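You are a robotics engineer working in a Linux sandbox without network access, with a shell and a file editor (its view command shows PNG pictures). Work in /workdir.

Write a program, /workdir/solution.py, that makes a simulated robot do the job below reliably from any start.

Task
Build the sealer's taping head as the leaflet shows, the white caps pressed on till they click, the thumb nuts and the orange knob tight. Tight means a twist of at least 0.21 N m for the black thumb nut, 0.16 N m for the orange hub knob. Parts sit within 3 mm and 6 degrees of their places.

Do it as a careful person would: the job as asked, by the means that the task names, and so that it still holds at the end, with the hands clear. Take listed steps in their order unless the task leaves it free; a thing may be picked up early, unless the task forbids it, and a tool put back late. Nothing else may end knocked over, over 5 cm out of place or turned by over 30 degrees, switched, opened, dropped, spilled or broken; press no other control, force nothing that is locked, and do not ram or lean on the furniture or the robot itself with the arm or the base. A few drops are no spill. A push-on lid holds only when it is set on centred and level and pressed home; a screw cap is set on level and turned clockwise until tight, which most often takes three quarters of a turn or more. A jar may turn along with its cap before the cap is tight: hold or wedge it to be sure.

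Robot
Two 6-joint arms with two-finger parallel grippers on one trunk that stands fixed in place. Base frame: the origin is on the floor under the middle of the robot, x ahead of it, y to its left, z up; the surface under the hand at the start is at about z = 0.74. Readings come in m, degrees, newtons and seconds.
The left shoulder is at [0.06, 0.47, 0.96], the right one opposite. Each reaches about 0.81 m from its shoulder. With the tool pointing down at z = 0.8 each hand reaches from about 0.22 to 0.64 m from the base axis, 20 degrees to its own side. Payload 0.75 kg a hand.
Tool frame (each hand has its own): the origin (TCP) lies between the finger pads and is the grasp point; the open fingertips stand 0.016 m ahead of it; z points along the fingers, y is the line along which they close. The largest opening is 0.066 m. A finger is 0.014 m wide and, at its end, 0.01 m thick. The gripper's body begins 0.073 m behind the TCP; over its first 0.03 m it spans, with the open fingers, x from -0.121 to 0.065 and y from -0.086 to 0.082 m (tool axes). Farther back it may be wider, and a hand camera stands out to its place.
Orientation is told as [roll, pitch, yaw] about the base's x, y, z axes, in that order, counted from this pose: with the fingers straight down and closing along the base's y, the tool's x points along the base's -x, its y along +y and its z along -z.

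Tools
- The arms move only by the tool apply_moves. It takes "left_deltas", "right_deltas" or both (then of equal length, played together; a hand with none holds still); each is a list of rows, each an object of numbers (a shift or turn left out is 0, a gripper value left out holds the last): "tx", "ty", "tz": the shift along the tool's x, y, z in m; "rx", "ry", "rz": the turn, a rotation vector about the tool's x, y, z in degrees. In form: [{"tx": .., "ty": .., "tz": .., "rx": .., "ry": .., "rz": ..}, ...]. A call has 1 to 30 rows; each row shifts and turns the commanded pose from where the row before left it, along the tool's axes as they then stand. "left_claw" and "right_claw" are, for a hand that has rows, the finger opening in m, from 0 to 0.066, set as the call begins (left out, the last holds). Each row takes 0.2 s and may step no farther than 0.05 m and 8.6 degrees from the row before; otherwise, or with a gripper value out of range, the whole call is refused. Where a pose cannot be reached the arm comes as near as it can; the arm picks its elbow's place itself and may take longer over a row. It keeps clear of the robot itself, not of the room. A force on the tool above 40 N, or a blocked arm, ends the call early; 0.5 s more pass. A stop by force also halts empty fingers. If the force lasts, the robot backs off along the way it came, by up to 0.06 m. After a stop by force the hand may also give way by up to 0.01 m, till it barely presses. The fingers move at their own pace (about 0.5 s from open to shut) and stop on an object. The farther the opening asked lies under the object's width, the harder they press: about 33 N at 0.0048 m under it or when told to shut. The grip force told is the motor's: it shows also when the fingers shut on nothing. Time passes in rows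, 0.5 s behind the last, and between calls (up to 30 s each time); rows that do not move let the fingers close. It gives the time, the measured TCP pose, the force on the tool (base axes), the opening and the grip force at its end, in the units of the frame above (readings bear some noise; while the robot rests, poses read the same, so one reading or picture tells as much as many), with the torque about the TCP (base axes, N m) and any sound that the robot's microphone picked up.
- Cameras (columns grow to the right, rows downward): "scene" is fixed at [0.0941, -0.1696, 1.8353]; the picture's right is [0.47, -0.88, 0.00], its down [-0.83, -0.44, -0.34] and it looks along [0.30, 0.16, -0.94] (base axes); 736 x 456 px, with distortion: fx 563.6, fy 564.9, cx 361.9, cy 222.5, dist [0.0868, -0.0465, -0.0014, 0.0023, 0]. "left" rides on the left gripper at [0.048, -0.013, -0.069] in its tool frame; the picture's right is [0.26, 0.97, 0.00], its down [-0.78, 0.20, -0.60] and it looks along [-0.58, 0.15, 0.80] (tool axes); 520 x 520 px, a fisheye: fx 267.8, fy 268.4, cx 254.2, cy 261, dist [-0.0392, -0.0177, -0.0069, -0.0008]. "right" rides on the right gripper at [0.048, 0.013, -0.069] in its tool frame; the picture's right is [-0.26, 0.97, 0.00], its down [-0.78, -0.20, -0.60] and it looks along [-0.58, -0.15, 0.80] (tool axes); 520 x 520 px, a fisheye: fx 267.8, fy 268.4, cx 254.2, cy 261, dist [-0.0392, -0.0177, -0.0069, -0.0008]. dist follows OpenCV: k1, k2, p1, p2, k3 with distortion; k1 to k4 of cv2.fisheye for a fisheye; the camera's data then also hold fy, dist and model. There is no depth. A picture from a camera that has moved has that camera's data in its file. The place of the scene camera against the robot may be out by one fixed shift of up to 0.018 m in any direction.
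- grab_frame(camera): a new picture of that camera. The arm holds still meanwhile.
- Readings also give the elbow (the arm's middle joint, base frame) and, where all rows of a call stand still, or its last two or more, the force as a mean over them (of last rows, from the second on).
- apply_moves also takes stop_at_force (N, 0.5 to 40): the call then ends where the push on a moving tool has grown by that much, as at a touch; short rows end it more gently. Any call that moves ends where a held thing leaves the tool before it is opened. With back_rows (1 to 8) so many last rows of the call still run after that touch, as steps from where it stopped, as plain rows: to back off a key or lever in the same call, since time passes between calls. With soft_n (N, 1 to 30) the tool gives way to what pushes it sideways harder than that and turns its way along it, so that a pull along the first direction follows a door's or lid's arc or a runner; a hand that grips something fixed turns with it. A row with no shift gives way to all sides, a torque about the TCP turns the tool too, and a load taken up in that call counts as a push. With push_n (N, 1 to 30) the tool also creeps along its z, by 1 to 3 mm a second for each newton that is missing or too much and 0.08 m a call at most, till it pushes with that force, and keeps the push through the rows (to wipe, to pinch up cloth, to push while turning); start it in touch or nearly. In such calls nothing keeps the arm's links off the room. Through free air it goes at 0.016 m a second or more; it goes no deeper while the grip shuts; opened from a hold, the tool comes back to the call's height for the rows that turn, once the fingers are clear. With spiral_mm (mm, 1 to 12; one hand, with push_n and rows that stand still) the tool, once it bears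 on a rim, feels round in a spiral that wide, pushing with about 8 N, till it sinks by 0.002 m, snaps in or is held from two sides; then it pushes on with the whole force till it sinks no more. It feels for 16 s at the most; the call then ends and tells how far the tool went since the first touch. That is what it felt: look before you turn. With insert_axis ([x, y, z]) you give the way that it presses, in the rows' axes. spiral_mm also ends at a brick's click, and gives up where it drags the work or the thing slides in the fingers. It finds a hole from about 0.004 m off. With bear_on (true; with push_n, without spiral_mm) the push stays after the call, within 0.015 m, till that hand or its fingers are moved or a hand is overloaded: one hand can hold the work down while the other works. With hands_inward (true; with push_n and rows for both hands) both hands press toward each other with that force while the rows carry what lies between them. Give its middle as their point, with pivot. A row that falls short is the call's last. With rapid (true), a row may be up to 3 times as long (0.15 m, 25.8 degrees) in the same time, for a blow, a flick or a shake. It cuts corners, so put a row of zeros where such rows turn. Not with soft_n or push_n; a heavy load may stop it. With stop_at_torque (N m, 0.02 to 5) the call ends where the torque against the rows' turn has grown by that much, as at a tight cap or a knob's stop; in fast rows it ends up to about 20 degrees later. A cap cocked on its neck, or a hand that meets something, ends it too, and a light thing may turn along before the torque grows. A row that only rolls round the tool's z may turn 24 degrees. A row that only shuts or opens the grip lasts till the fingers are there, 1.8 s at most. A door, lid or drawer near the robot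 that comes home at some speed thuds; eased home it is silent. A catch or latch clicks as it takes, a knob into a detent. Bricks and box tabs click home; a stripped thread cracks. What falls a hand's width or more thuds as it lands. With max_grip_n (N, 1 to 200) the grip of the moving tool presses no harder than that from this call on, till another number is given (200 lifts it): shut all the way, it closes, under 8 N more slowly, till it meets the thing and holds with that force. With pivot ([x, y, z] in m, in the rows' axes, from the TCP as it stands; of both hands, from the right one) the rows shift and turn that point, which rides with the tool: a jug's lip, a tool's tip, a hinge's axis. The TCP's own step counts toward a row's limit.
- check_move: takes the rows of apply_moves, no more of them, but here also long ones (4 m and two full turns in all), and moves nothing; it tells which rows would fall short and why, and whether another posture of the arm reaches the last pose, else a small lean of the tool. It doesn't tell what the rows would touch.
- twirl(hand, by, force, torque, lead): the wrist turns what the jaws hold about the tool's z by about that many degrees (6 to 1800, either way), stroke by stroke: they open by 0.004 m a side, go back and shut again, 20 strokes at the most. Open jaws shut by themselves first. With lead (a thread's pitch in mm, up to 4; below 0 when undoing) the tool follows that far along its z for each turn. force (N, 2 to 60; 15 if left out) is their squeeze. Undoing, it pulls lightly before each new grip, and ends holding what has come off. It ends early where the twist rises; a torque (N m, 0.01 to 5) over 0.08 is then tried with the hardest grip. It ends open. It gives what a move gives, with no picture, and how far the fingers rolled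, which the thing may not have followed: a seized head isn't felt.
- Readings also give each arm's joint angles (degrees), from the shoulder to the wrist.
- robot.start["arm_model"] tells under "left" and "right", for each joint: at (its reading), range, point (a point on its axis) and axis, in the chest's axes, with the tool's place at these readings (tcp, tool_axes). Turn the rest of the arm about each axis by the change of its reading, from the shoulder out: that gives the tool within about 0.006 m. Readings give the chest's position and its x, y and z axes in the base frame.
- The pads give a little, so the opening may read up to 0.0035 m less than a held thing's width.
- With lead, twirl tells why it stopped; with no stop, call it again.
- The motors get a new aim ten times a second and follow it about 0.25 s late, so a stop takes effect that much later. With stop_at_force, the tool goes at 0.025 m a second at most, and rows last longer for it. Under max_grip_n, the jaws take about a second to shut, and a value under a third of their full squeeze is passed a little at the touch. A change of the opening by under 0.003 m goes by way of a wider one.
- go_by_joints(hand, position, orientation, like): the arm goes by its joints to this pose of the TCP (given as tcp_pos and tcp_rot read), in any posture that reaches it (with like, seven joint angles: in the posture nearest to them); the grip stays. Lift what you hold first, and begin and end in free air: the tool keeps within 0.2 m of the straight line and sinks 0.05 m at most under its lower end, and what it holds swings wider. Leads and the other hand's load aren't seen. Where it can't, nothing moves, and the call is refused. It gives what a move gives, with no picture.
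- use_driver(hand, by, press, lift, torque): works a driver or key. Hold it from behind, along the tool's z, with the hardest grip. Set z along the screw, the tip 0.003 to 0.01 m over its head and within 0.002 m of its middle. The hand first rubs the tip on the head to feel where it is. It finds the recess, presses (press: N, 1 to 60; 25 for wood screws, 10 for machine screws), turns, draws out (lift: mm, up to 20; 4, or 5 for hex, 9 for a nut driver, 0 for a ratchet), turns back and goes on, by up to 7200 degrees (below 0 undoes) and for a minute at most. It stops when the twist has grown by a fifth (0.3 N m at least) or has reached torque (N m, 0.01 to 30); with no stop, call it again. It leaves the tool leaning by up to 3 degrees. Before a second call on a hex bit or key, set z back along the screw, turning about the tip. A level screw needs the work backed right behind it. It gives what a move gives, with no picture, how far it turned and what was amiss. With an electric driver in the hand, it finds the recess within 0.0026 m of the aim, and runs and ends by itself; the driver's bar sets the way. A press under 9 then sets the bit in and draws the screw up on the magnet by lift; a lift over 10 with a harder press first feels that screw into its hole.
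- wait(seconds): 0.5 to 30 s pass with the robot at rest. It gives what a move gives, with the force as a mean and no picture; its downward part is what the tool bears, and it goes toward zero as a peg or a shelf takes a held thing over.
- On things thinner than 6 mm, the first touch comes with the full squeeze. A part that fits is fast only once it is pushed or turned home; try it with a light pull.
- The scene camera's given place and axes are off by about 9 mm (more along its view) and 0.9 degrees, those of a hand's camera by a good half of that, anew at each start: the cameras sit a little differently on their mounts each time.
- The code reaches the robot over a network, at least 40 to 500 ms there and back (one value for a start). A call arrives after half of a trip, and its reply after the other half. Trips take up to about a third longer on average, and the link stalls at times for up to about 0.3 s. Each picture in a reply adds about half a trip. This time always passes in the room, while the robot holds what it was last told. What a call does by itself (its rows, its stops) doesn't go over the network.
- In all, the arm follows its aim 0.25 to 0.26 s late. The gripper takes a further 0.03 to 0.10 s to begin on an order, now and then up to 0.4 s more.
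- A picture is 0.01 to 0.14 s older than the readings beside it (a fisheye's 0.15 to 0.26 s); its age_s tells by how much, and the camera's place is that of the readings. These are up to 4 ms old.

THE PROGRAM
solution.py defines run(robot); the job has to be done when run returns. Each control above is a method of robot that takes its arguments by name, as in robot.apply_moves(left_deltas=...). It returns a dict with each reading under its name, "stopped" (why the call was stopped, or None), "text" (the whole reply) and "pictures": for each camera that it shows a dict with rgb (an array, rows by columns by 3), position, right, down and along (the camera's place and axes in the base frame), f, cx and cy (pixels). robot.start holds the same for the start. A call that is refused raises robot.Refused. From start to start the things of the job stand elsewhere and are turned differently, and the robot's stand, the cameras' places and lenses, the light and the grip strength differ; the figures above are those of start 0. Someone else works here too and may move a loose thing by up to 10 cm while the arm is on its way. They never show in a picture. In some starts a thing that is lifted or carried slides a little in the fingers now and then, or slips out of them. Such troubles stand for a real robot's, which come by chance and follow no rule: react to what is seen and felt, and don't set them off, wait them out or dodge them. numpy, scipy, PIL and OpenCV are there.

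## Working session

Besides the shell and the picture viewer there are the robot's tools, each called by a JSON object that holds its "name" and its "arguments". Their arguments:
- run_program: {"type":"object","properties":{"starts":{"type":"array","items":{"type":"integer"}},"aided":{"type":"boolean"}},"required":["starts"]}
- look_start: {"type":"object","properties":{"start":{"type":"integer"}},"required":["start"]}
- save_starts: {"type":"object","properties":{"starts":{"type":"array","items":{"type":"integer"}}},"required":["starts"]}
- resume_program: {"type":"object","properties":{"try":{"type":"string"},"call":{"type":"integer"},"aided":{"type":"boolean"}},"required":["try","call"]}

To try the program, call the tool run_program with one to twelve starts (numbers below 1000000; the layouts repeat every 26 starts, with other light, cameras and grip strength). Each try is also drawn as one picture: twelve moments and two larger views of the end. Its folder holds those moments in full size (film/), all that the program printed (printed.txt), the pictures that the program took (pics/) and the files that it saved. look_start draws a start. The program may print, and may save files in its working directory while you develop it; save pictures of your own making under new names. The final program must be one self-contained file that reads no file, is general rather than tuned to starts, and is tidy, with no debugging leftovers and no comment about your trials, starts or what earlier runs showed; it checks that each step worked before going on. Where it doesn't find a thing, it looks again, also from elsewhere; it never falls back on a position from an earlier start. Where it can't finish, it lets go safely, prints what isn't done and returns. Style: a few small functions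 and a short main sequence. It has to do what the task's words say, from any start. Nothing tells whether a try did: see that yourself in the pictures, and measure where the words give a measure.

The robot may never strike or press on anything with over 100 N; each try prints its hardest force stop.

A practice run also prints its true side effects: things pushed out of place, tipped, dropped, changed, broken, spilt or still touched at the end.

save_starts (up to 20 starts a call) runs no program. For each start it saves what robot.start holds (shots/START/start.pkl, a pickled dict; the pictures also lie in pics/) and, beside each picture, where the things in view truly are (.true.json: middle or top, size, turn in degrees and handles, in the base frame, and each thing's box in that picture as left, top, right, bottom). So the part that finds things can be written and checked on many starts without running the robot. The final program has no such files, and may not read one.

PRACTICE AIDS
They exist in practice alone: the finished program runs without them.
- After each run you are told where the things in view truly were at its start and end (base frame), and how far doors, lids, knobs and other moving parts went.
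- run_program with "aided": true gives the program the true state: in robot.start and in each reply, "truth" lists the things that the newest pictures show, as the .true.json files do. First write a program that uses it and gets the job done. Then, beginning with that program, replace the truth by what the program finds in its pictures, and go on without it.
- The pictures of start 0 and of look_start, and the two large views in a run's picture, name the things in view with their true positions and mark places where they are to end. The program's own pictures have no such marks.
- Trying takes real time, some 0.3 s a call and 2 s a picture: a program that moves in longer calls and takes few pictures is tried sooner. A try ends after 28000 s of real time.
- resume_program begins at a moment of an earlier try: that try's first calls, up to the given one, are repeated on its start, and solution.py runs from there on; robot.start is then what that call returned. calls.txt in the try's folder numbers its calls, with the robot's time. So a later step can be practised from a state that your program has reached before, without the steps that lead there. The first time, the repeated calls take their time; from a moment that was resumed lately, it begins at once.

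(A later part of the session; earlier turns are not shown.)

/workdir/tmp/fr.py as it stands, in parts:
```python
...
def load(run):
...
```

```bash
cd /workdir && cat src/i_bench.py src/j_skills.py
```

```text
# ---------------------------------------------------------------- the bench and what lies on it

# Poses of the left hand (x, y, z, yaw, tilt; the right one's are their mirror images) that show the plate and the table.
PLATE_VIEWS = [(330, 90, 960, 0, 0), (400, 0, 960, -45, 20), (430, 140, 930, -90, 0), (400, 200, 920, -60, 35),
               (420, 60, 930, 20, 25), (520, 90, 960, -20, 20), (330, 260, 960, 0, 0)]
TABLE_VIEWS = [(520, 260, 960, 0, 5), (640, 240, 960, -20, 30), (660, 420, 960, 0, 22), (660, 600, 960, 0, 22),
               (520, 600, 960, 0, 0), (520, 430, 960, 0, 0), (330, 430, 960, 0, 0), (330, 600, 960, 0, 0)]


def view_pose(arm, x, y, z, yaw, tilt):
    side = np.sign(SHOULDER[arm.side][1])
    return pose((x, side * y, z), turn('z', side * yaw) @ turn('y', -tilt) @ DOWN)


def yaw_of(T):
    return np.degrees(np.arctan2(T[1, 0], T[0, 0]))


class Seat:
    """A part's place on its hosts, and how far it slides down its post to get there."""

    def __init__(self, kind, hosts, xyz, entry, yaw=0):
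        self.kind, self.hosts, self.entry, self.local = kind, hosts, entry, pose(xyz, turn('z', yaw))
        self.part = Thing(kind, self.T)
        self.part.loose = False

    @property
    def pins(self):
        return [put(host.T, (at, 0, 14)) for host, at in zip(self.hosts, (BLACK_PIN_AT, BLUE_PIN_AT))]

    @property
    def T(self):
        if self.kind != 'link':
            return self.hosts[0].T @ self.local
        left, right = self.pins
        return pose((left + right) / 2, turn('z', np.degrees(np.arctan2(*(left - right)[1::-1]))))


def leaflet_steps(plate):
    """The seats of all parts in the leaflet's order."""
    swings = [Seat(kind, [plate], (*at, 16), 55.7, yaw)
              for kind, at, yaw in zip(('black arm', 'blue arm'), PIVOTS, (212, 148))]
    black, blue = ([seat.part] for seat in swings)
    return [*swings, Seat('link', black + blue, (0, 0, 0), 14.5),
            Seat('red roller', black, (AXLE_AT, 0, 6), 51.6), Seat('black roller', blue, (AXLE_AT, 0, 6), 51.6),
            *(Seat('cap', swing, (AXLE_AT, 0, 58), 7.6) for swing in (black, blue)),
            *(Seat(f'{colour} roller', [plate], (*at, 16), 55.6) for colour, at in zip(('white', 'brass', 'white'), AXLES)),
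            *(Seat('tube', [plate], (*at, 16), 71.7) for at in POSTS),
            Seat('cover', [plate], (0, 0, 76), 11.7),
            *(Seat('nut', [plate], (*at, 80), 7.7) for at in POSTS),
            Seat('hub', [plate], (*MAST, 16), 75.5), Seat('roll', [plate], (*MAST, 20), 41.2),
            Seat('knob', [plate], (*MAST, 81.6), 9.9)]


class Bench:
    """The two arms, the scene (all things known, with their poses) and the seats of the parts."""

    def __init__(self, robot):
        readings = dict(robot.start)
        self.arms = [Arm(robot, side, readings) for side in SHOULDER]
        self.scene, self.seats, self.plate, self.on_table = [], [], None, None

    def terrain(self, without=None):
        return Terrain([thing for thing in self.scene if thing is not without])

    def spots(self, thing):
        """Free places for the thing on the table, away from the work."""
        taken = Terrain([other for other in self.scene + [seat.part for seat in self.seats] if other is not thing])
        return free_spots(taken, self.on_table, length(thing.shape.rims[:, :2] - thing.shape.centre[:2]).max())

    def park(self, arm):
        if length(arm.tool[:3, 3] - arm.home[:3, 3]) > 40:
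            arm.travel(arm.home, self.terrain(arm.held))

    def go(self, arm, T, gap=None):
        """Takes an arm to a pose once the other one is out of its way."""
        self.park(self.arms[arm is self.arms[0]])
        arm.travel(T, self.terrain(arm.held), gap)

    def view_from(self, arm, T):
        self.go(arm, T, 66)
        return arm.look()

    def learn_from(self, arm, view):
        """Improves the arm's model, and the plate's place, by a view of the plate."""
        plate = self.plate if arm.model.sightings else first_sight_of_plate(view)
        if plate and view.at(view.clear, view.pixels(put(plate.T, plate.shape.rims[::5, :3]))).mean() > .3:
            information = fit_camera(view, [plate], [], (10, 10, 10, 2, 2, 2), 20)
            if support([plate], [view], [])[0] > .35:
                self.plate = self.plate or plate
                self.scene = [self.plate]
                arm.model.add_sighting(view.q, inv(plate.T) @ view.T, information)
                calibrate([a.model for a in self.arms if a.model.sightings], self.plate, False)

    def survey(self):
        """Learns both arms' errors and finds the plate and all else on the table."""
        seen = []
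        for arm in self.arms:
            for spot in PLATE_VIEWS + TABLE_VIEWS:
                seen.append((arm, self.view_from(arm, view_pose(arm, *spot))))
                if spot in PLATE_VIEWS:
                    self.learn_from(*seen[-1])
            if len(arm.model.sightings) < 3:
                raise Unfinished('the base plate was not found')
        for arm, view in seen:
            view.T = arm.model.tool(view.q) @ arm.model.mount
        self.on_table = take_stock([view for _, view in seen], self.scene)
        self.seats = leaflet_steps(self.plate)

    def review(self, views):
        """Forgets the loose things that the views should show and do not, and looks for all that is missing."""
        for thing in [thing for thing in self.scene if thing.loose]:
            near = [view for view in views_of(thing, views) if length(thing.centre - view.eye) < 350]
            score, count = support([thing], near, self.scene, 3) if len(near) > 2 else (1, 0)
            if count > 60 and score < .2:
                self.scene.remove(thing)
        take_stock(views, self.scene, self.on_table)

    def search_near(self, place):
        """Looks at the surroundings of a place from several sides."""
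        views, arm = [], self.arms[int(place[1] < 0)]
        arm.fix, out = np.eye(4), place[:2] - SHOULDER[arm.side][:2]
        bearing = np.degrees(np.arctan2(out[1], out[0]))
        for ahead, aside, yaw in ((-140, 70, -25), (-30, 110, -55), (-40, 0, 0), (-30, -110, 55), (-140, -70, 25)):
            x, y = put(pose((*place[:2], 0), turn('z', bearing)), (ahead, aside, 0))[:2]
            far = length((x, y) - SHOULDER[arm.side][:2])
            T = pose((x, y, 920), turn('z', bearing) @ turn('y', -25 * ramp(far, 500, 680)) @ turn('z', yaw) @ DOWN)
            if far > 240:
                views.append(self.view_from(arm, T))
        self.review(views)

    def search_all(self):
        """Looks over the whole table again, from other places than before."""
        views = []
        for arm in self.arms:
            arm.fix, shift = np.eye(4), np.random.uniform((-40, -40, 0, -25, 0), (0, 40, 0, 25, 0))
            views += [self.view_from(arm, view_pose(arm, *spot + shift)) for spot in PLATE_VIEWS + TABLE_VIEWS]
        self.review(views)

    def loose(self, kind):
        """The loose things of a kind; searches for them if none is known."""
        for searches_left in (2, 1, 0):
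            things = [thing for thing in self.scene if thing.kind == kind and thing.loose]
            if things:
                return things
            if searches_left:
                self.search_all()
        raise Unfinished(f'no {kind} was found')

    def look_at_work(self, arm):
        """Takes a picture, and measures in it what the hand holds, where the hand is and how the swing arms stand."""
        view = arm.look()
        if arm.held:
            arm.check_grip(view)
        start, covers = view.T, [seat.part for seat in self.seats if seat.kind == 'cover' and seat.part in self.scene]
        fit_camera(view, [self.plate, *covers], self.scene, (2, 2, 2, .3, .3, .3), 5)
        arm.fix = view.T @ inv(start) @ arm.fix
        if arm.held:
            arm.held.T = view.T @ inv(start) @ arm.held.T
        return view

    def measure_swing(self, swing, views):
        """Finds how far a swing arm, with all that rides on it, is turned on its pivot."""
        riders = [seat.part for seat in self.seats if seat.hosts == [swing] and seat.part in self.scene]
        if support([swing, *riders], views, self.scene)[1] > 40:
            search_fit([swing, *riders], views, self.scene, (.02, .02, .02, .01, .01, 3), swing.T,
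                       [pose(rot=turn('z', yaw)) for yaw in (-12, -9, -6, -3, 3, 6, 9, 12)])
        for seat in self.seats:
            if swing in seat.hosts:
                seat.part.T = seat.T


# ---------------------------------------------------------------- picking and placing

def grip(arm, kind):
    """Shuts the fingers and makes sure that they hold a thing of this kind."""
    arm.set_gap(0)
    if not -6 < arm.gap - HOLDS[kind].width < 4.5:
        raise Mishap(f'the fingers missed the {kind}')


def let_go(arm):
    arm.held.T = arm.tool @ arm.grip
    arm.set_gap(HOLDS[arm.held.kind].width + 2 * SIDE_ROOM[0])
    arm.held = None


def pick(bench, move):
    """Looks at the thing from close by and grasps it; does not if it lies too far from where the move expects it."""
    arm, thing, views = move.arm, move.thing, []
    arm.fix, thing.T = np.eye(4), move.source
    lowest = put(thing.T @ move.grasp, finger_points(move.opening))[:, 2].min()
    clear = put(thing.T, thing.shape.rims[:, :3])[:, 2].max() - lowest
    for height in (70, 12):
        above = within_reach(arm.side, raised(thing.T @ move.grasp, clear + height))
        arm.slide(above, 18, still=4) if views else bench.go(arm, above, move.opening)
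        views.append(arm.look())
        lean = .3 if thing.level else 3
        fit_things([thing], views, bench.scene, (3, 3, 1.5, lean, lean, 3), 10)
        if support([thing], views[-1:], bench.scene)[0] < .2:
            bench.scene.remove(thing)
            raise Mishap(f'the {thing.kind} is not where it was')
    if length(thing.centre - put(move.source, thing.shape.centre)) > 6:
        return False
    tool = thing.T @ move.grasp
    arm.settle(within_reach(arm.side, raised(tool, clear + 12)), 2)
    if not arm.descend(tool):
        raise Mishap(f'something is in the way of the fingers at the {thing.kind}')
    arm.settle(tool, 1.5, tries=2)
    grip(arm, thing.kind)
    miss = inv(tool) @ arm.tool
    arm.held, arm.grip = thing, inv(move.grasp @ pose(miss[:3, 3] * (1, 0, 1), spin(spin_of(miss[:3, :3]) * (0, 1, 0))))
    return True


def at_rest(thing):
    """The pose in which a thing that is let go on the table comes to rest."""
    axis = thing.T[:3, 2]
    if axis[2] > .7:
        return resting(thing.kind, thing.centre[:2], turn('z', yaw_of(thing.T)))
    return resting(thing.kind, thing.centre[:2], turn('z', np.degrees(np.arctan2(axis[1], axis[0]))) @ LYING)


def put_down(bench, arm, target):
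    """Sets the held thing on the table."""
    thing = arm.held
    bench.go(arm, raised(target, 25) @ inv(arm.grip))
    arm.check_grip(arm.look())
    arm.descend(raised(target, 6) @ inv(arm.grip))
    arm.slide(raised(arm.tool, target[2, 3] - (arm.tool @ arm.grip)[2, 3] - 1), 3, free=False)
    let_go(arm)
    thing.T, thing.level = at_rest(thing), True
    arm.rise(40)


def set_aside(bench, arm):
    """Puts the held thing down, as it is held, wherever the arm can."""
    thing, grasp, terrain = arm.held, inv(arm.grip), bench.terrain(arm.held)
    thing.T = arm.tool @ arm.grip
    targets = np.array([resting(thing.kind, spot, turn('z', yaw) @ at_rest(thing)[:3, :3])
                        for spot in bench.spots(thing) for yaw in range(0, 360, 20)]).reshape(-1, 4, 4)
    cost = [grasp_costs([arm], terrain, Thing(thing.kind, T), (T @ grasp)[None], 30, SIDE_ROOM[:1])[0].min() for T in targets]
    if not np.isfinite(cost).any():
        raise Unfinished(f'there is no room to put the {thing.kind} down')
    put_down(bench, arm, targets[np.argmin(cost)])


def height_on(seat, arm):
    return (inv(seat.T) @ arm.tool @ arm.grip)[2, 3]


def aim_at(bench, arm, seat, offset):
    """Brings the held thing right over its post, by sight; offset is its pose on the seat when it is let go."""
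    def at(height):
        return raised(seat.T @ offset, height - offset[2, 3]) @ inv(arm.grip)

    terrain = bench.terrain(arm.held)
    top = max(seat.entry, terrain.depths(seat.T[None], arm.held.shape.skin, [terrain.heights])[0].max())
    arm.fix, views = np.eye(4), []
    bench.go(arm, at(top + 26))
    for height in (top + 12, seat.entry + 3):
        views.append(bench.look_at_work(arm))
        for host in seat.hosts:
            if host is not bench.plate:
                bench.measure_swing(host, views)
        arm.slide(at(max(height, top + 3)), 5, still=4)
    arm.settle(at(top + 3), .9, arm.grip[:3, 3])
    return arm.descend(at(seat.entry + 2))


def thread_on(bench, arm, seat, offset):
    """Gets the held thing's hole onto its post, by feel where sight is not enough."""
    for width in (3, 4, 6):
        aim_at(bench, arm, seat, offset)
        arm.slide(raised(arm.tool, seat.entry - 6 - height_on(seat, arm)), 3, free=False)
        if height_on(seat, arm) > seat.entry - 3:
            arm.press(8, spiral_mm=width)
        if height_on(seat, arm) < seat.entry - 2:
            return
        arm.rise(25)
    raise Mishap(f'the {seat.kind} did not go onto its post')


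def lower(arm, seat, drop):
    """Slides the held thing down its post."""
    while (before := height_on(seat, arm)) > drop + 1.5:
        arm.slide(raised(arm.tool, max(-16, drop - 1 - before)), 5, free=False, still=1)
        if height_on(seat, arm) > before - 2:
            break


def check_seated(bench, arm, thing, seat):
    """Rises from the part and makes sure that it sits in its place."""
    arm.rise(75)
    arm.set_gap(66)
    views = [bench.look_at_work(arm)]
    thing.T = seat.T @ pose(rot=turn('z', yaw_of(inv(seat.T) @ thing.T)))
    swings = seat.part is seat.hosts[0] or 'arm' in seat.kind
    others = [raised(np.eye(4), height) for height in np.arange(4, seat.entry + 12, 4)]
    others += [pose(rot=turn('z', yaw)) for yaw in (-8, -4, 4, 8) if swings]
    thing.support = search_fit([thing], views, bench.scene, (.7, .7, 3, 1.5, 1.5, 2), thing.T, others)
    off = inv(seat.T) @ thing.T
    lifted = (put(off, thing.shape.rims[:, :3]) - thing.shape.rims[:, :3])[:, 2].max()
    bench.report = off, lifted
    if thing.support < .2:
        bench.scene.remove(thing)
        raise Mishap(f'the {seat.kind} is not on its post')
    if lifted > 3.5:
        thing.level = False
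        return False
    bench.scene[bench.scene.index(thing)] = seat.part
    seat.part.T = seat.T @ pose(rot=turn('z', yaw_of(off) * (seat.kind not in ('cover', 'link'))))
    return True


def press_cap(arm, seat):
    arm.press(25, 10)


def screw_down(bench, arm, seat):
    thing, grasp = arm.held, inv(arm.grip)
    terrain = bench.terrain(thing)
    start = arm.tool @ arm.grip
    start = raised(seat.T @ pose(rot=turn('z', yaw_of(inv(seat.T) @ start))), height_on(seat, arm))
    yaws = np.arange(0, -241, -15)
    tools = start @ poses((0, 0, 0), about(2, yaws)) @ grasp
    cost = grasp_costs([arm], terrain, Thing(seat.kind, start), tools, 20, SIDE_ROOM[:1])[0][0]
    count = max(np.cumprod(np.isfinite(cost)).sum(), 4)
    if arm.tool[2, 2] < -.997 and seat.local[1, 3] > 100:
        for k in range(3):
            arm.call('twirl', hand=arm.side, by=1080, force=15, torque=.3, lead=1.25)
            L('TWIRL', height_on(seat, arm), arm.readings['text'])
            if 'rose' in arm.readings['text'] or 'tight' in arm.readings['text']:
                break
        arm.aim = arm.q
        return
    for stroke in range(16):
        h0, t0 = height_on(seat, arm), yaw_of(arm.tool @ arm.grip)
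        tools = raised(seat.T @ pose(rot=turn('z', yaw_of(inv(seat.T) @ start))), h0) @ poses(np.outer(yaws[:count], (0, 0, 1.25 / 360)), about(2, yaws[:count])) @ grasp
        done = not arm.follow(tools[1:], free=False, still=1, stop_at_torque=.3)
        L('STROKE', stroke, 'of', yaws[count - 1], 'h %.1f > %.1f' % (h0, height_on(seat, arm)), 'turned %.0f' % ((t0 - yaw_of(arm.tool @ arm.grip)) % 360), done)
        arm.set_gap(HOLDS[seat.kind].width + 9)
        arm.look()
        if done and stroke > 12:
            return
        turned = int(round((yaw_of(start) - yaw_of(arm.tool @ arm.grip)) % 360 / 15))
        arm.follow(tools[min(turned, count - 1)::-1])
        arm.settle(tools[0], 1.2, arm.grip[:3, 3], 2)
        grip(arm, seat.kind)


def carry_out(bench, move, seat=None):
    """Makes one move; tells whether it has put the part on the seat."""
    arm, thing = move.arm, move.thing
    offset = seat and inv(seat.T) @ move.target
    try:
        if not pick(bench, move):
            return False
        if not (seat and move.final):
            put_down(bench, arm, move.target)
            return False
        thread_on(bench, arm, seat, offset)
        if seat.kind in SCREWS:
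            screw_down(bench, arm, seat)
        elif seat.kind == 'cap':
            press_cap(arm, seat)
        else:
            lower(arm, seat, offset[2, 3])
        let_go(arm)
        return check_seated(bench, arm, thing, seat)
    except Mishap as mishap:
        recover(bench, arm, thing, mishap)
        return False


def recover(bench, arm, thing, mishap):
    """Empties the hand after a mishap and finds out where things are."""
    if arm.held and arm.gap > HOLDS[thing.kind].width - 6:
        set_aside(bench, arm)
        return
    if arm.held:
        arm.held = None
        bench.scene.remove(thing)
        thing.T = arm.tool @ arm.grip
    arm.set_gap(max(arm.gap, HOLDS[thing.kind].width + 7))
    bench.search_near(thing.centre)


def is_shut_in(bench, thing, newcomer):
    """Whether the newcomer would touch the thing or keep the fingers from it."""
    points = put(thing.T, thing.shape.skin[::5])
    beside = length(points[:, None, :2] - put(newcomer.T, newcomer.shape.rims[::2, :3])[:, :2]).min()
    if beside > 60:
        return False
    terrain = Terrain([other for other in bench.scene if other is not thing] + [newcomer])
    cost = min(grasp_costs(bench.arms, terrain, Thing(thing.kind, T), T @ grasps_of(thing.kind)[0], 30, SIDE_ROOM)[0].min()
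               for T in equivalents(thing))
    return beside < 8 or cost > 1.5


def move_away(bench, thing):
    """Takes a loose thing to a free place on the table."""
    spots, terrain = bench.spots(thing), bench.terrain(thing)
    goals = [resting(thing.kind, spot, turn('z', yaw_of(thing.T))) for spot in spots]
    goals.sort(key=lambda goal: length(goal[:3, 3] - thing.centre))
    move = min((plan_move(bench.arms, terrain, spots, thing, goal, 0) for goal in goals[:3]), key=lambda move: move.cost)
    if np.isfinite(move.cost):
        carry_out(bench, move)


def fit_part(bench, seat):
    """Brings a part to its seat."""
    for attempt in range(8):
        moves = [plan_move(bench.arms, bench.terrain(thing), bench.spots(thing), thing, seat.T, seat.entry, .1 * attempt)
                 for thing in bench.loose(seat.kind)]
        move = min(moves, key=lambda move: move.cost + length(move.thing.centre - seat.T[:3, 3]) / 400)
        others = [thing for thing in bench.scene if thing.loose and thing is not move.thing]
        in_the_way = [thing for thing in others if is_shut_in(bench, thing, seat.part)] if attempt < 4 else []
        if not np.isfinite(move.cost):
            in_the_way += sorted(others, key=lambda thing: length(thing.centre - move.thing.centre) - thing.shape.radius)[:1]
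        if in_the_way:
            move_away(bench, in_the_way[0])
        elif carry_out(bench, move, seat):
            return
    raise Unfinished(f'the {seat.kind} could not be fitted')
```

```bash
cd /workdir && cat dev/log.py dev/try2.py dev/probe1.py lg.sh; cat runs/013_start0/log.txt | cut -c1-900
```

```text
import pickle,time,traceback,builtins
np.set_printoptions(precision=1,suppress=True,linewidth=220)
class Dev: calls=0; t=0; snaps=[]; f=None; bench=None; view=None; depth=0; part=0
def L(*a):
    Dev.f=Dev.f or open('log.txt','w'); builtins.print('%4d %6.1f'%(Dev.calls,Dev.t),*a,file=Dev.f,flush=True)
def wrap(owner,name,before=None,after=None):
    get=(lambda: globals()[name]) if owner is None else (lambda: getattr(owner,name)); old=get()
    def new(*a,**k):
        s=before(*a,**k) if before else None
        r=old(*a,**k)
        if after: after(r,s,*a,**k)
        return r
    globals().__setitem__(name,new) if owner is None else setattr(owner,name,new)
STD=('time:','left_','right_','chest','left joints','right joints','stops so far','truth')
def f1(a): return '['+' '.join('%.1f'%x for x in np.ravel(a))+']'
def f2(a): return '['+' '.join('%.2f'%x for x in np.ravel(a))+']'
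def P6(T): return f1(T[:3,3])+f1(spin_of(T[:3,:3]))
def FT(arm): return 'F'+f1(arm.readings[arm.side+'_force'])+' T'+f2(arm.readings[arm.side+'_torque'])
def _call(r,s,arm,name,**k):
    Dev.calls+=1; R=arm.readings; Dev.t=R['time']
    odd=[l for l in R['text'].split('\n') if l and not l.startswith(STD)] if name!='grab_frame' else []
    opt=' '.join('%s=%s'%(a,np.round(b,3) if not isinstance(b,str) else b) for a,b in k.items() if 'deltas' not in a and a!='insert_axis')
    if name!='grab_frame' and (odd or R['stopped'] or 'push' in opt or 'claw=0.0 ' in opt+' '): L('  call',opt,'gap %.1f'%arm.gap,'grip',R[arm.side+'_finger_force'],FT(arm),' | '.join(odd).replace('; the commanded pose is now the measured one','').replace(' (the readings are from after the stop)',''))
    if odd and not getattr(Dev,'keys',0) and 'sound' in ' '.join(odd): Dev.keys=1; L('KEYS',list(R))
    if R['stopped']: L('  .',[l for l in R['text'].split('\n') if l.startswith('stops so far')])
wrap(Arm,'call',after=_call)
def _look(v,s,arm):
    v.n=Dev.calls; v.side=arm.side; v.gap=arm.gap; v.mount=arm.model.mount; p=dict(arm.readings['pictures'][arm.side]); p['rgb']=cv2.imencode('.jpg',p['rgb'],[1,95,cv2.IMWRITE_JPEG_SAMPLING_FACTOR,cv2.IMWRITE_JPEG_SAMPLING_FACTOR_444])[1]
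    pickle.dump(dict(pic=p,T=v.T,side=arm.side,gap=arm.gap,mount=v.mount,q=v.q,gain=v.gain,truth=arm.readings.get('truth')),open('v%04d.pkl'%v.n,'wb'))
wrap(Arm,'look',after=_look)
def _fol(r,s,arm,path,free=True,**k):
    T=path[-1]; p=arm.grip[:3,3] if arm.held else (0,0,0); e=put(arm.tool,p)-put(T,p)
    L('   %s %s n%d to %s miss %s%s %s'%(arm.side[0],'free' if free else 'touch',len(path),f1(put(T,p)),f1(e),f1(spin_of(arm.tool[:3,:3]@T[:3,:3].T)),FT(arm)))
    pickle.dump(dict(n=Dev.calls,t=Dev.t,side=arm.side,free=free,held=arm.held and arm.held.kind,q0=s[0],aim0=s[1],bias0=s[2],target=arm.joints(np.array(path)),q=arm.q,aim=arm.aim,sent=Dev.sent,k=k,way=arm.landing[0],ok=r),open('moves.pkl','ab'))
wrap(Arm,'follow',lambda arm,*a,**k:(arm.q,arm.aim,arm.bias.copy()),_fol)
wrap(Arm,'send',lambda arm,aims,*a,**k:setattr(Dev,'sent',np.array(aims)))
def snap(tag,views,things,T0,scene):
    pickle.dump(dict(tag=tag,views=[(v.n,v.T) for v in views],ks=[scene.index(t) for t in things if t in scene],T0=T0,scene=[(t.kind,t.T,t.loose) for t in scene]),open('snaps.pkl','ab'))
def _ft0(things,*a,**k): Dev.depth+=1; return things[0].T
def _ft(r,T0,things,views,scene,spread,a=None,b=None):
    Dev.depth-=1
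    if Dev.depth: return
    thing=things[0]; frame=a if isinstance(a,np.ndarray) else b
    F=pose(thing.centre) if frame is None else frame; d=inv(F)@thing.T@inv(T0)@F; s=support(things,views[-1:],scene)
    L('  fit',thing.kind,'v%d'%views[-1].n,'moved',P6(d),'sup %.2f/%d'%s,'at',f1(thing.centre),'yaw %.1f'%yaw_of(thing.T) if 'arm' in thing.kind else ''); snap('fit' if scene else 'grip',views,things,T0,scene or Dev.bench.scene)
wrap(None,'fit_things',_ft0,_ft); wrap(None,'search_fit',_ft0,_ft)
def _fc(r,T0,view,things,scene,spread,reach):
    if Dev.depth: return
    p=put(view.T,(0,0,120)); d=view.T@inv(T0); L('  cam v%d'%view.n,'moved',f1(put(d,p)-p)+f2(spin_of(d[:3,:3])),'sup',*['%.2f/%d'%support([t],[view],scene) for t in things]); snap('cam',[view],things,T0,scene)
wrap(None,'fit_camera',lambda v,*a:v.T,_fc)
def describe(t): return '%s(%.0f %.0f %.0f t%.0f%s s%.2f)'%(t.kind,*t.centre,np.degrees(np.arccos(np.clip(t.T[2,2],-1,1))),'L' if t.level else '',t.support)
def _in(*a,**k): Dev.depth+=1; return time.process_time(),list(Dev.bench.scene) if Dev.bench else []
def _ts(r,s,views,scene,*a):
    Dev.depth-=1; L('stock %.0fs'%(time.process_time()-s[0]),len(scene),' '.join(describe(t) for t in scene if t not in s[1]))
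    pickle.dump(dict(views=[(v.n,v.T) for v in views],scene=[(t.kind,t.T,t.loose,t.level) for t in scene],before=[(t.kind,t.T,t.loose,t.level) for t in s[1]],on_table=r),open('stock%04d.pkl'%Dev.calls,'wb'))
wrap(None,'take_stock',_in,_ts)
def _out(*a,**k): Dev.depth-=1
wrap(None,'first_sight_of_plate',_in,_out)
def tiltof(T): return np.degrees(np.arccos(np.clip(-T[2,2],-1,1)))*(1 if T[2,0]<=0 else -1)
def _pm(b,m,seat=None): L('MOVE',describe(m.thing),m.arm.side,'cost %.1f open %.0f tilt %.0f>%.0f'%(m.cost,m.opening,tiltof(m.source@m.grasp),tiltof(m.target@m.grasp)),'tcp',f1(m.grasp[:3,3]),'final' if m.final and seat else 'via',f1(m.target[:3,3]))
wrap(None,'carry_out',_pm)
def note(name,owner=None): wrap(owner,name,lambda *a,**k:L(' '+name.upper(),*[x for x in a if isinstance(x,Exception)],*[describe(x) for x in a if isinstance(x,Thing) and name=='move_away']))
for n in('put_down','aim_at','lower','recover','move_away','set_aside','check_seated'): note(n)
for n in('search_near','search_all'): note(n,Bench)
wrap(None,'check_seated',after=lambda r,s,b,a,t,seat:L('SEATED' if r else 'NOT SEATED',t.kind,P6(b.report[0]),'lifted %.1f sup %.2f'%(b.report[1],t.support)))
wrap(Arm,'press',after=lambda r,s,arm,*a,**k:L('  pressed to',f1((arm.tool@arm.grip)[:3,3] if arm.held else arm.tool[:3,3])))
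def _bi(b,robot): Dev.bench=b
wrap(Bench,'__init__',_bi)
def save_state(bench,extra=None):
    keep=[(a.robot,a.readings) for a in bench.arms]
    for a in bench.arms: a.robot=a.readings=None
    import io; f=io.BytesIO(); f.write(pickle.dumps(plain((bench,extra)))); open('state%04d.pkl'%Dev.calls,'wb').write(f.getvalue())
    for a,k in zip(bench.arms,keep): a.robot,a.readings=k
def plain(o,memo=None):
    memo={} if memo is None else memo
    if id(o) in memo: return memo[id(o)]
    if type(o).__name__ in('Bench','Arm','Model','Thing','Seat'):
        d=memo[id(o)]={'__cls':type(o).__name__}; d.update({k:plain(v,memo) for k,v in o.__dict__.items()}); return d
    if isinstance(o,(list,tuple)): return type(o)(plain(x,memo) for x in o)
    if isinstance(o,dict): return {k:plain(v,memo) for k,v in o.items()}
    return o
def unplain(o,memo=None):
    memo={} if memo is None else memo
    if id(o) in memo: return memo[id(o)]
    if isinstance(o,dict) and '__cls' in o:
        x=memo[id(o)]=object.__new__(globals()[o['__cls']]); x.__dict__.update({k:unplain(v,memo) for k,v in o.items() if k!='__cls'}); return x
    if isinstance(o,(list,tuple)): return type(o)(unplain(x,memo) for x in o)
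    if isinstance(o,dict): return {k:unplain(v,memo) for k,v in o.items()}
    return o
def load_state(path,robot):
    bench,extra=unplain(pickle.load(open(path,'rb'))); R=dict(robot.start); Dev.bench=bench; Dev.calls=int(path[-8:-4])
    for a in bench.arms: a.robot,a.readings=robot,R
    return bench,extra
def run(robot):
    try:
        bench=Bench(robot); bench.survey(); save_state(bench)
        late=bench.plate.T[1,3]>25 or abs(bench.plate.T[1,3])<25 and bench.plate.T[0,3]<400
        for seat in bench.seats[10:] if late else bench.seats[:10]:
            try: fit_part(bench,seat)
            except Unfinished as e:
                L('UNFINISHED',e)
                if seat.kind not in('nut','cap','white roller','brass roller','knob'): break
            save_state(bench)
            if Dev.t>1300: break
    except Exception: L(traceback.format_exc()); print(traceback.format_exc()[-300:])
def run(robot):
    bench=Bench(robot); out=[]; rng=np.random.default_rng(int(abs(robot.start['left_tcp_pos'][0])*1e4)); t0=time.time()
    def row(a,b):
        s=inv(a)@b; return dict(zip(('tx','ty','tz','rx','ry','rz'),map(float,(*s[:3,3]/1000,*spin_of(s[:3,:3])))))
    arm=bench.arms[0]
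    for dz in (-5,3,-20):
        T=raised(arm.read,dz); t=arm.readings['time']
        arm.call('go_by_joints',hand='left',position=list(T[:3,3]/1000),orientation=list(Rotation.from_matrix(T[:3,:3]@DOWN).as_euler('xyz',degrees=True)),like=arm.readings['left_joint angles'])
        L('goby',dz,arm.readings['time']-t,P6(inv(T)@arm.read),arm.readings['left_joint angles'],arm.q)
    arm.call('go_by_joints',hand='left',position=list(arm.home[:3,3]/1000),orientation=[0,0,0]); L(list(arm.readings))
    while len(out)<170 and time.time()-t0<400:
        arm=bench.arms[len(out)%2]; sg=1 if arm.side=='left' else -1
        R=turn('z',rng.uniform(-180,180))@turn('y',-rng.choice([0,rng.uniform(-55,70),rng.uniform(-55,70)]))@DOWN
        T=pose((430,sg*rng.uniform(-130,620),rng.uniform(750,930)),R)
        P=np.array([pose((-10*k,0,0))@T for k in range(28)]); q=joints_of(arm.side,P); ok=np.isfinite(strain(q))
        if ok.sum()<8 or not ok[14:].any(): continue
        k0=ok.argmax(); k1=k0+np.cumprod(ok[k0:]).sum()
        if k1<14: continue
        P=P[k0:k1]; mid=tool_of(arm.side,(q[k0]+joints_of(arm.side,arm.home))/2)
        path=[arm.home,mid,*P]
        try: r=robot.check_move(**{arm.side+'_deltas':[row(a,b) for a,b in zip(path,path[1:])]}); txt=r['text'] if isinstance(r,dict) else str(r)
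        except robot.Refused as e: txt='REF '+str(e)
        out.append((arm.side,P,txt)); pickle.dump(out,open('probe.pkl','wb'))
    L('time',time.time()-t0,len(out))
#!/bin/bash
# lg.sh run from to [all]
awk -v a=$2 -v b=$3 '$1+0>=a && $1+0<=b' runs/$1/log.txt | sed "s/  */ /g; s/^ //; s/-0\.0\b/0/g; s/\b0\.0\b/0/g; s/\b0\././g; s/^\([0-9]*\) \([0-9]*\)\.[0-9]/\1 \2/" | if [ -z "$4" ]; then grep -v ' free n\| touch n'; else cat; fi | cut -c1-${W:-220}
   3    5.3 goby -5 0.8999999999999995 [0.2 0.4 -2.0][0.0 0.0 0.0] [-20.3, -17.5, 0.0, 117.8, -0.1, 81.1, -20.2] [ 20.4 -17.6 117.8   0.1  81.1  20.3]
   4    6.1 goby 3 0.7999999999999998 [1.8 -0.8 3.8][0.2 0.5 -0.0] [-20.3, -17.5, 0.0, 117.9, -0.1, 81.5, -20.2] [ 20.4 -17.6 118.    0.1  81.4  20.3]
   5    7.0 goby -20 0.9000000000000004 [0.3 -0.0 -1.7][0.0 0.0 0.0] [-20.3, -16.7, 0.0, 120.8, -0.1, 77.8, -20.2] [ 20.4 -16.8 120.9   0.1  77.8  20.3]
   6    8.0 ['stopped', 'text', 'time', 'left_tcp_pos', 'left_tcp_rot', 'left_force', 'left_torque', 'left_finger_gap', 'left_finger_force', 'left_joint angles', 'left_elbow', 'right_tcp_pos', 'right_tcp_rot', 'right_force', 'right_torque', 'right_finger_gap', 'right_finger_force', 'right_joint angles', 'right_elbow', 'chest position', 'chest axes', 'pictures', 'arm_model']
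   6    8.0 time 65.52906942367554 170
```

```bash
cd /workdir && python3 - <<'E'
import pickle,re,collections
out=pickle.load(open('runs/013_start0/probe.pkl','rb'))
print(len(out))
for s,P,t in out[:6]: print(s,len(P),t[:700]); print('--')
c=collections.Counter()
for r in ('0','3'):
  for s,P,t in pickle.load(open(f'runs/013_start{r}/probe.pkl','rb')):
    for l in t.split('\n'): c[re.sub(r'[-\d.]+','#',l)[:160]]+=1
for k,v in c.most_common(25): print(v,k)
E
```

```text
170
left 28 every row is in reach
--
right 28 right hand would fall short: row 26, 27, 28, 29 (row 26: the arm would meet the robot's body; short by 0.012 m and 0.0 degrees; no clear posture reaches the last pose from here)
--
left 28 every row is in reach
--
right 28 every row is in reach
--
left 27 left hand would fall short: row 21, 22, 23, 24, 25, 26, 27, 28 (row 21: the arm would meet the robot's body; short by 0.007 m and 0.0 degrees; no clear posture reaches the last pose from here)
--
right 28 right hand would fall short: row 19, 20, 21, 22, 23, 24, 25, 26, 27, 28, 29 (row 19: the arm would meet the robot's body; short by 0.007 m and 0.0 degrees; no clear posture reaches the last pose from here)
--
120 every row is in reach
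22 left hand would fall short: row #, #, #, #, # (row #: the arm would meet the robot's body; short by # m and # degrees; no clear posture reaches the last pose fr
19 right hand would fall short: row #, #, #, #, #, #, # (row #: the arm would meet the robot's body; short by # m and # degrees; no clear posture reaches the last 
16 right hand would fall short: row #, #, #, #, #, #, #, # (row #: the arm would meet the robot's body; short by # m and # degrees; no clear posture reaches the la
15 left hand would fall short: row #, #, #, #, #, #, #, # (row #: the arm would meet the robot's body; short by # m and # degrees; no clear posture reaches the las
13 right hand would fall short: row #, #, #, #, #, # (row #: the arm would meet the robot's body; short by # m and # degrees; no clear posture reaches the last pos
13 right hand would fall short: row #, #, #, #, # (row #: the arm would meet the robot's body; short by # m and # degrees; no clear posture reaches the last pose f
13 left hand would fall short: row #, #, #, # (row #: the arm would meet the robot's body; short by # m and # degrees; no clear posture reaches the last pose from 
11 right hand would fall short: row #, #, # (row #: the arm would meet the robot's body; short by # m and # degrees; no clear posture reaches the last pose from he
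11 left hand would fall short: row #, #, #, #, #, #, # (row #: the arm would meet the robot's body; short by # m and # degrees; no clear posture reaches the last p
11 left hand would fall short: row #, #, #, #, #, # (row #: the arm would meet the robot's body; short by # m and # degrees; no clear posture reaches the last pose
10 right hand would fall short: row #, #, #, # (row #: the arm would meet the robot's body; short by # m and # degrees; no clear posture reaches the last pose from
7 left hand would fall short: row #, #, # (row #: the arm would meet the robot's body; short by # m and # degrees; no clear posture reaches the last pose from her
6 right hand would fall short: row #, #, #, #, #, #, #, #, #, # (row #: the arm would meet the robot's body; short by # m and # degrees; no clear posture reaches 
5 left hand would fall short: row #, #, #, #, #, #, #, #, # (row #: the arm would meet the robot's body; short by # m and # degrees; no clear posture reaches the 
4 right hand would fall short: row #, #, #, #, #, #, #, #, #, #, # (row #: the arm would meet the robot's body; short by # m and # degrees; no clear posture reach
4 left hand would fall short: row #, #, #, #, #, #, #, #, #, #, #, #, # (row #: the arm would meet the robot's body; short by # m and # degrees; no clear posture 
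4 left hand would fall short: row #, #, #, #, #, #, #, #, #, #, # (row #: the arm would meet the robot's body; short by # m and # degrees; no clear posture reache
3 left hand would fall short: row #, #, #, #, #, #, #, #, #, #, #, #, #, #, #, #, # (row #: the arm would meet the robot's body; short by # m and # degrees; no cl
3 right hand would fall short: row #, # (row #: the arm would meet the robot's body; short by # m and # degrees; no clear posture reaches the last pose from here)
3 right hand would fall short: row #, #, #, #, #, #, #, #, #, #, #, #, #, #, #, #, #, # (row #: the arm would meet the robot's body; short by # m and # degrees; n
3 left hand would fall short: row # (row #: the arm would meet the robot's body; short by # m and # degrees; no clear posture reaches the last pose from here; it 
2 right hand would fall short: row #, # (row #: the arm would meet the robot's body; short by # m and # degrees; no clear posture reaches the last pose from here;
2 right hand would fall short: row #, #, #, #, #, #, #, #, #, #, #, #, #, #, # (row #: the arm would meet the robot's body; short by # m and # degrees; no clear p
2 left hand would fall short: row #, #, #, #, #, #, #, #, #, #, #, # (row #: the arm would meet the robot's body; short by # m and # degrees; no clear posture rea
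```

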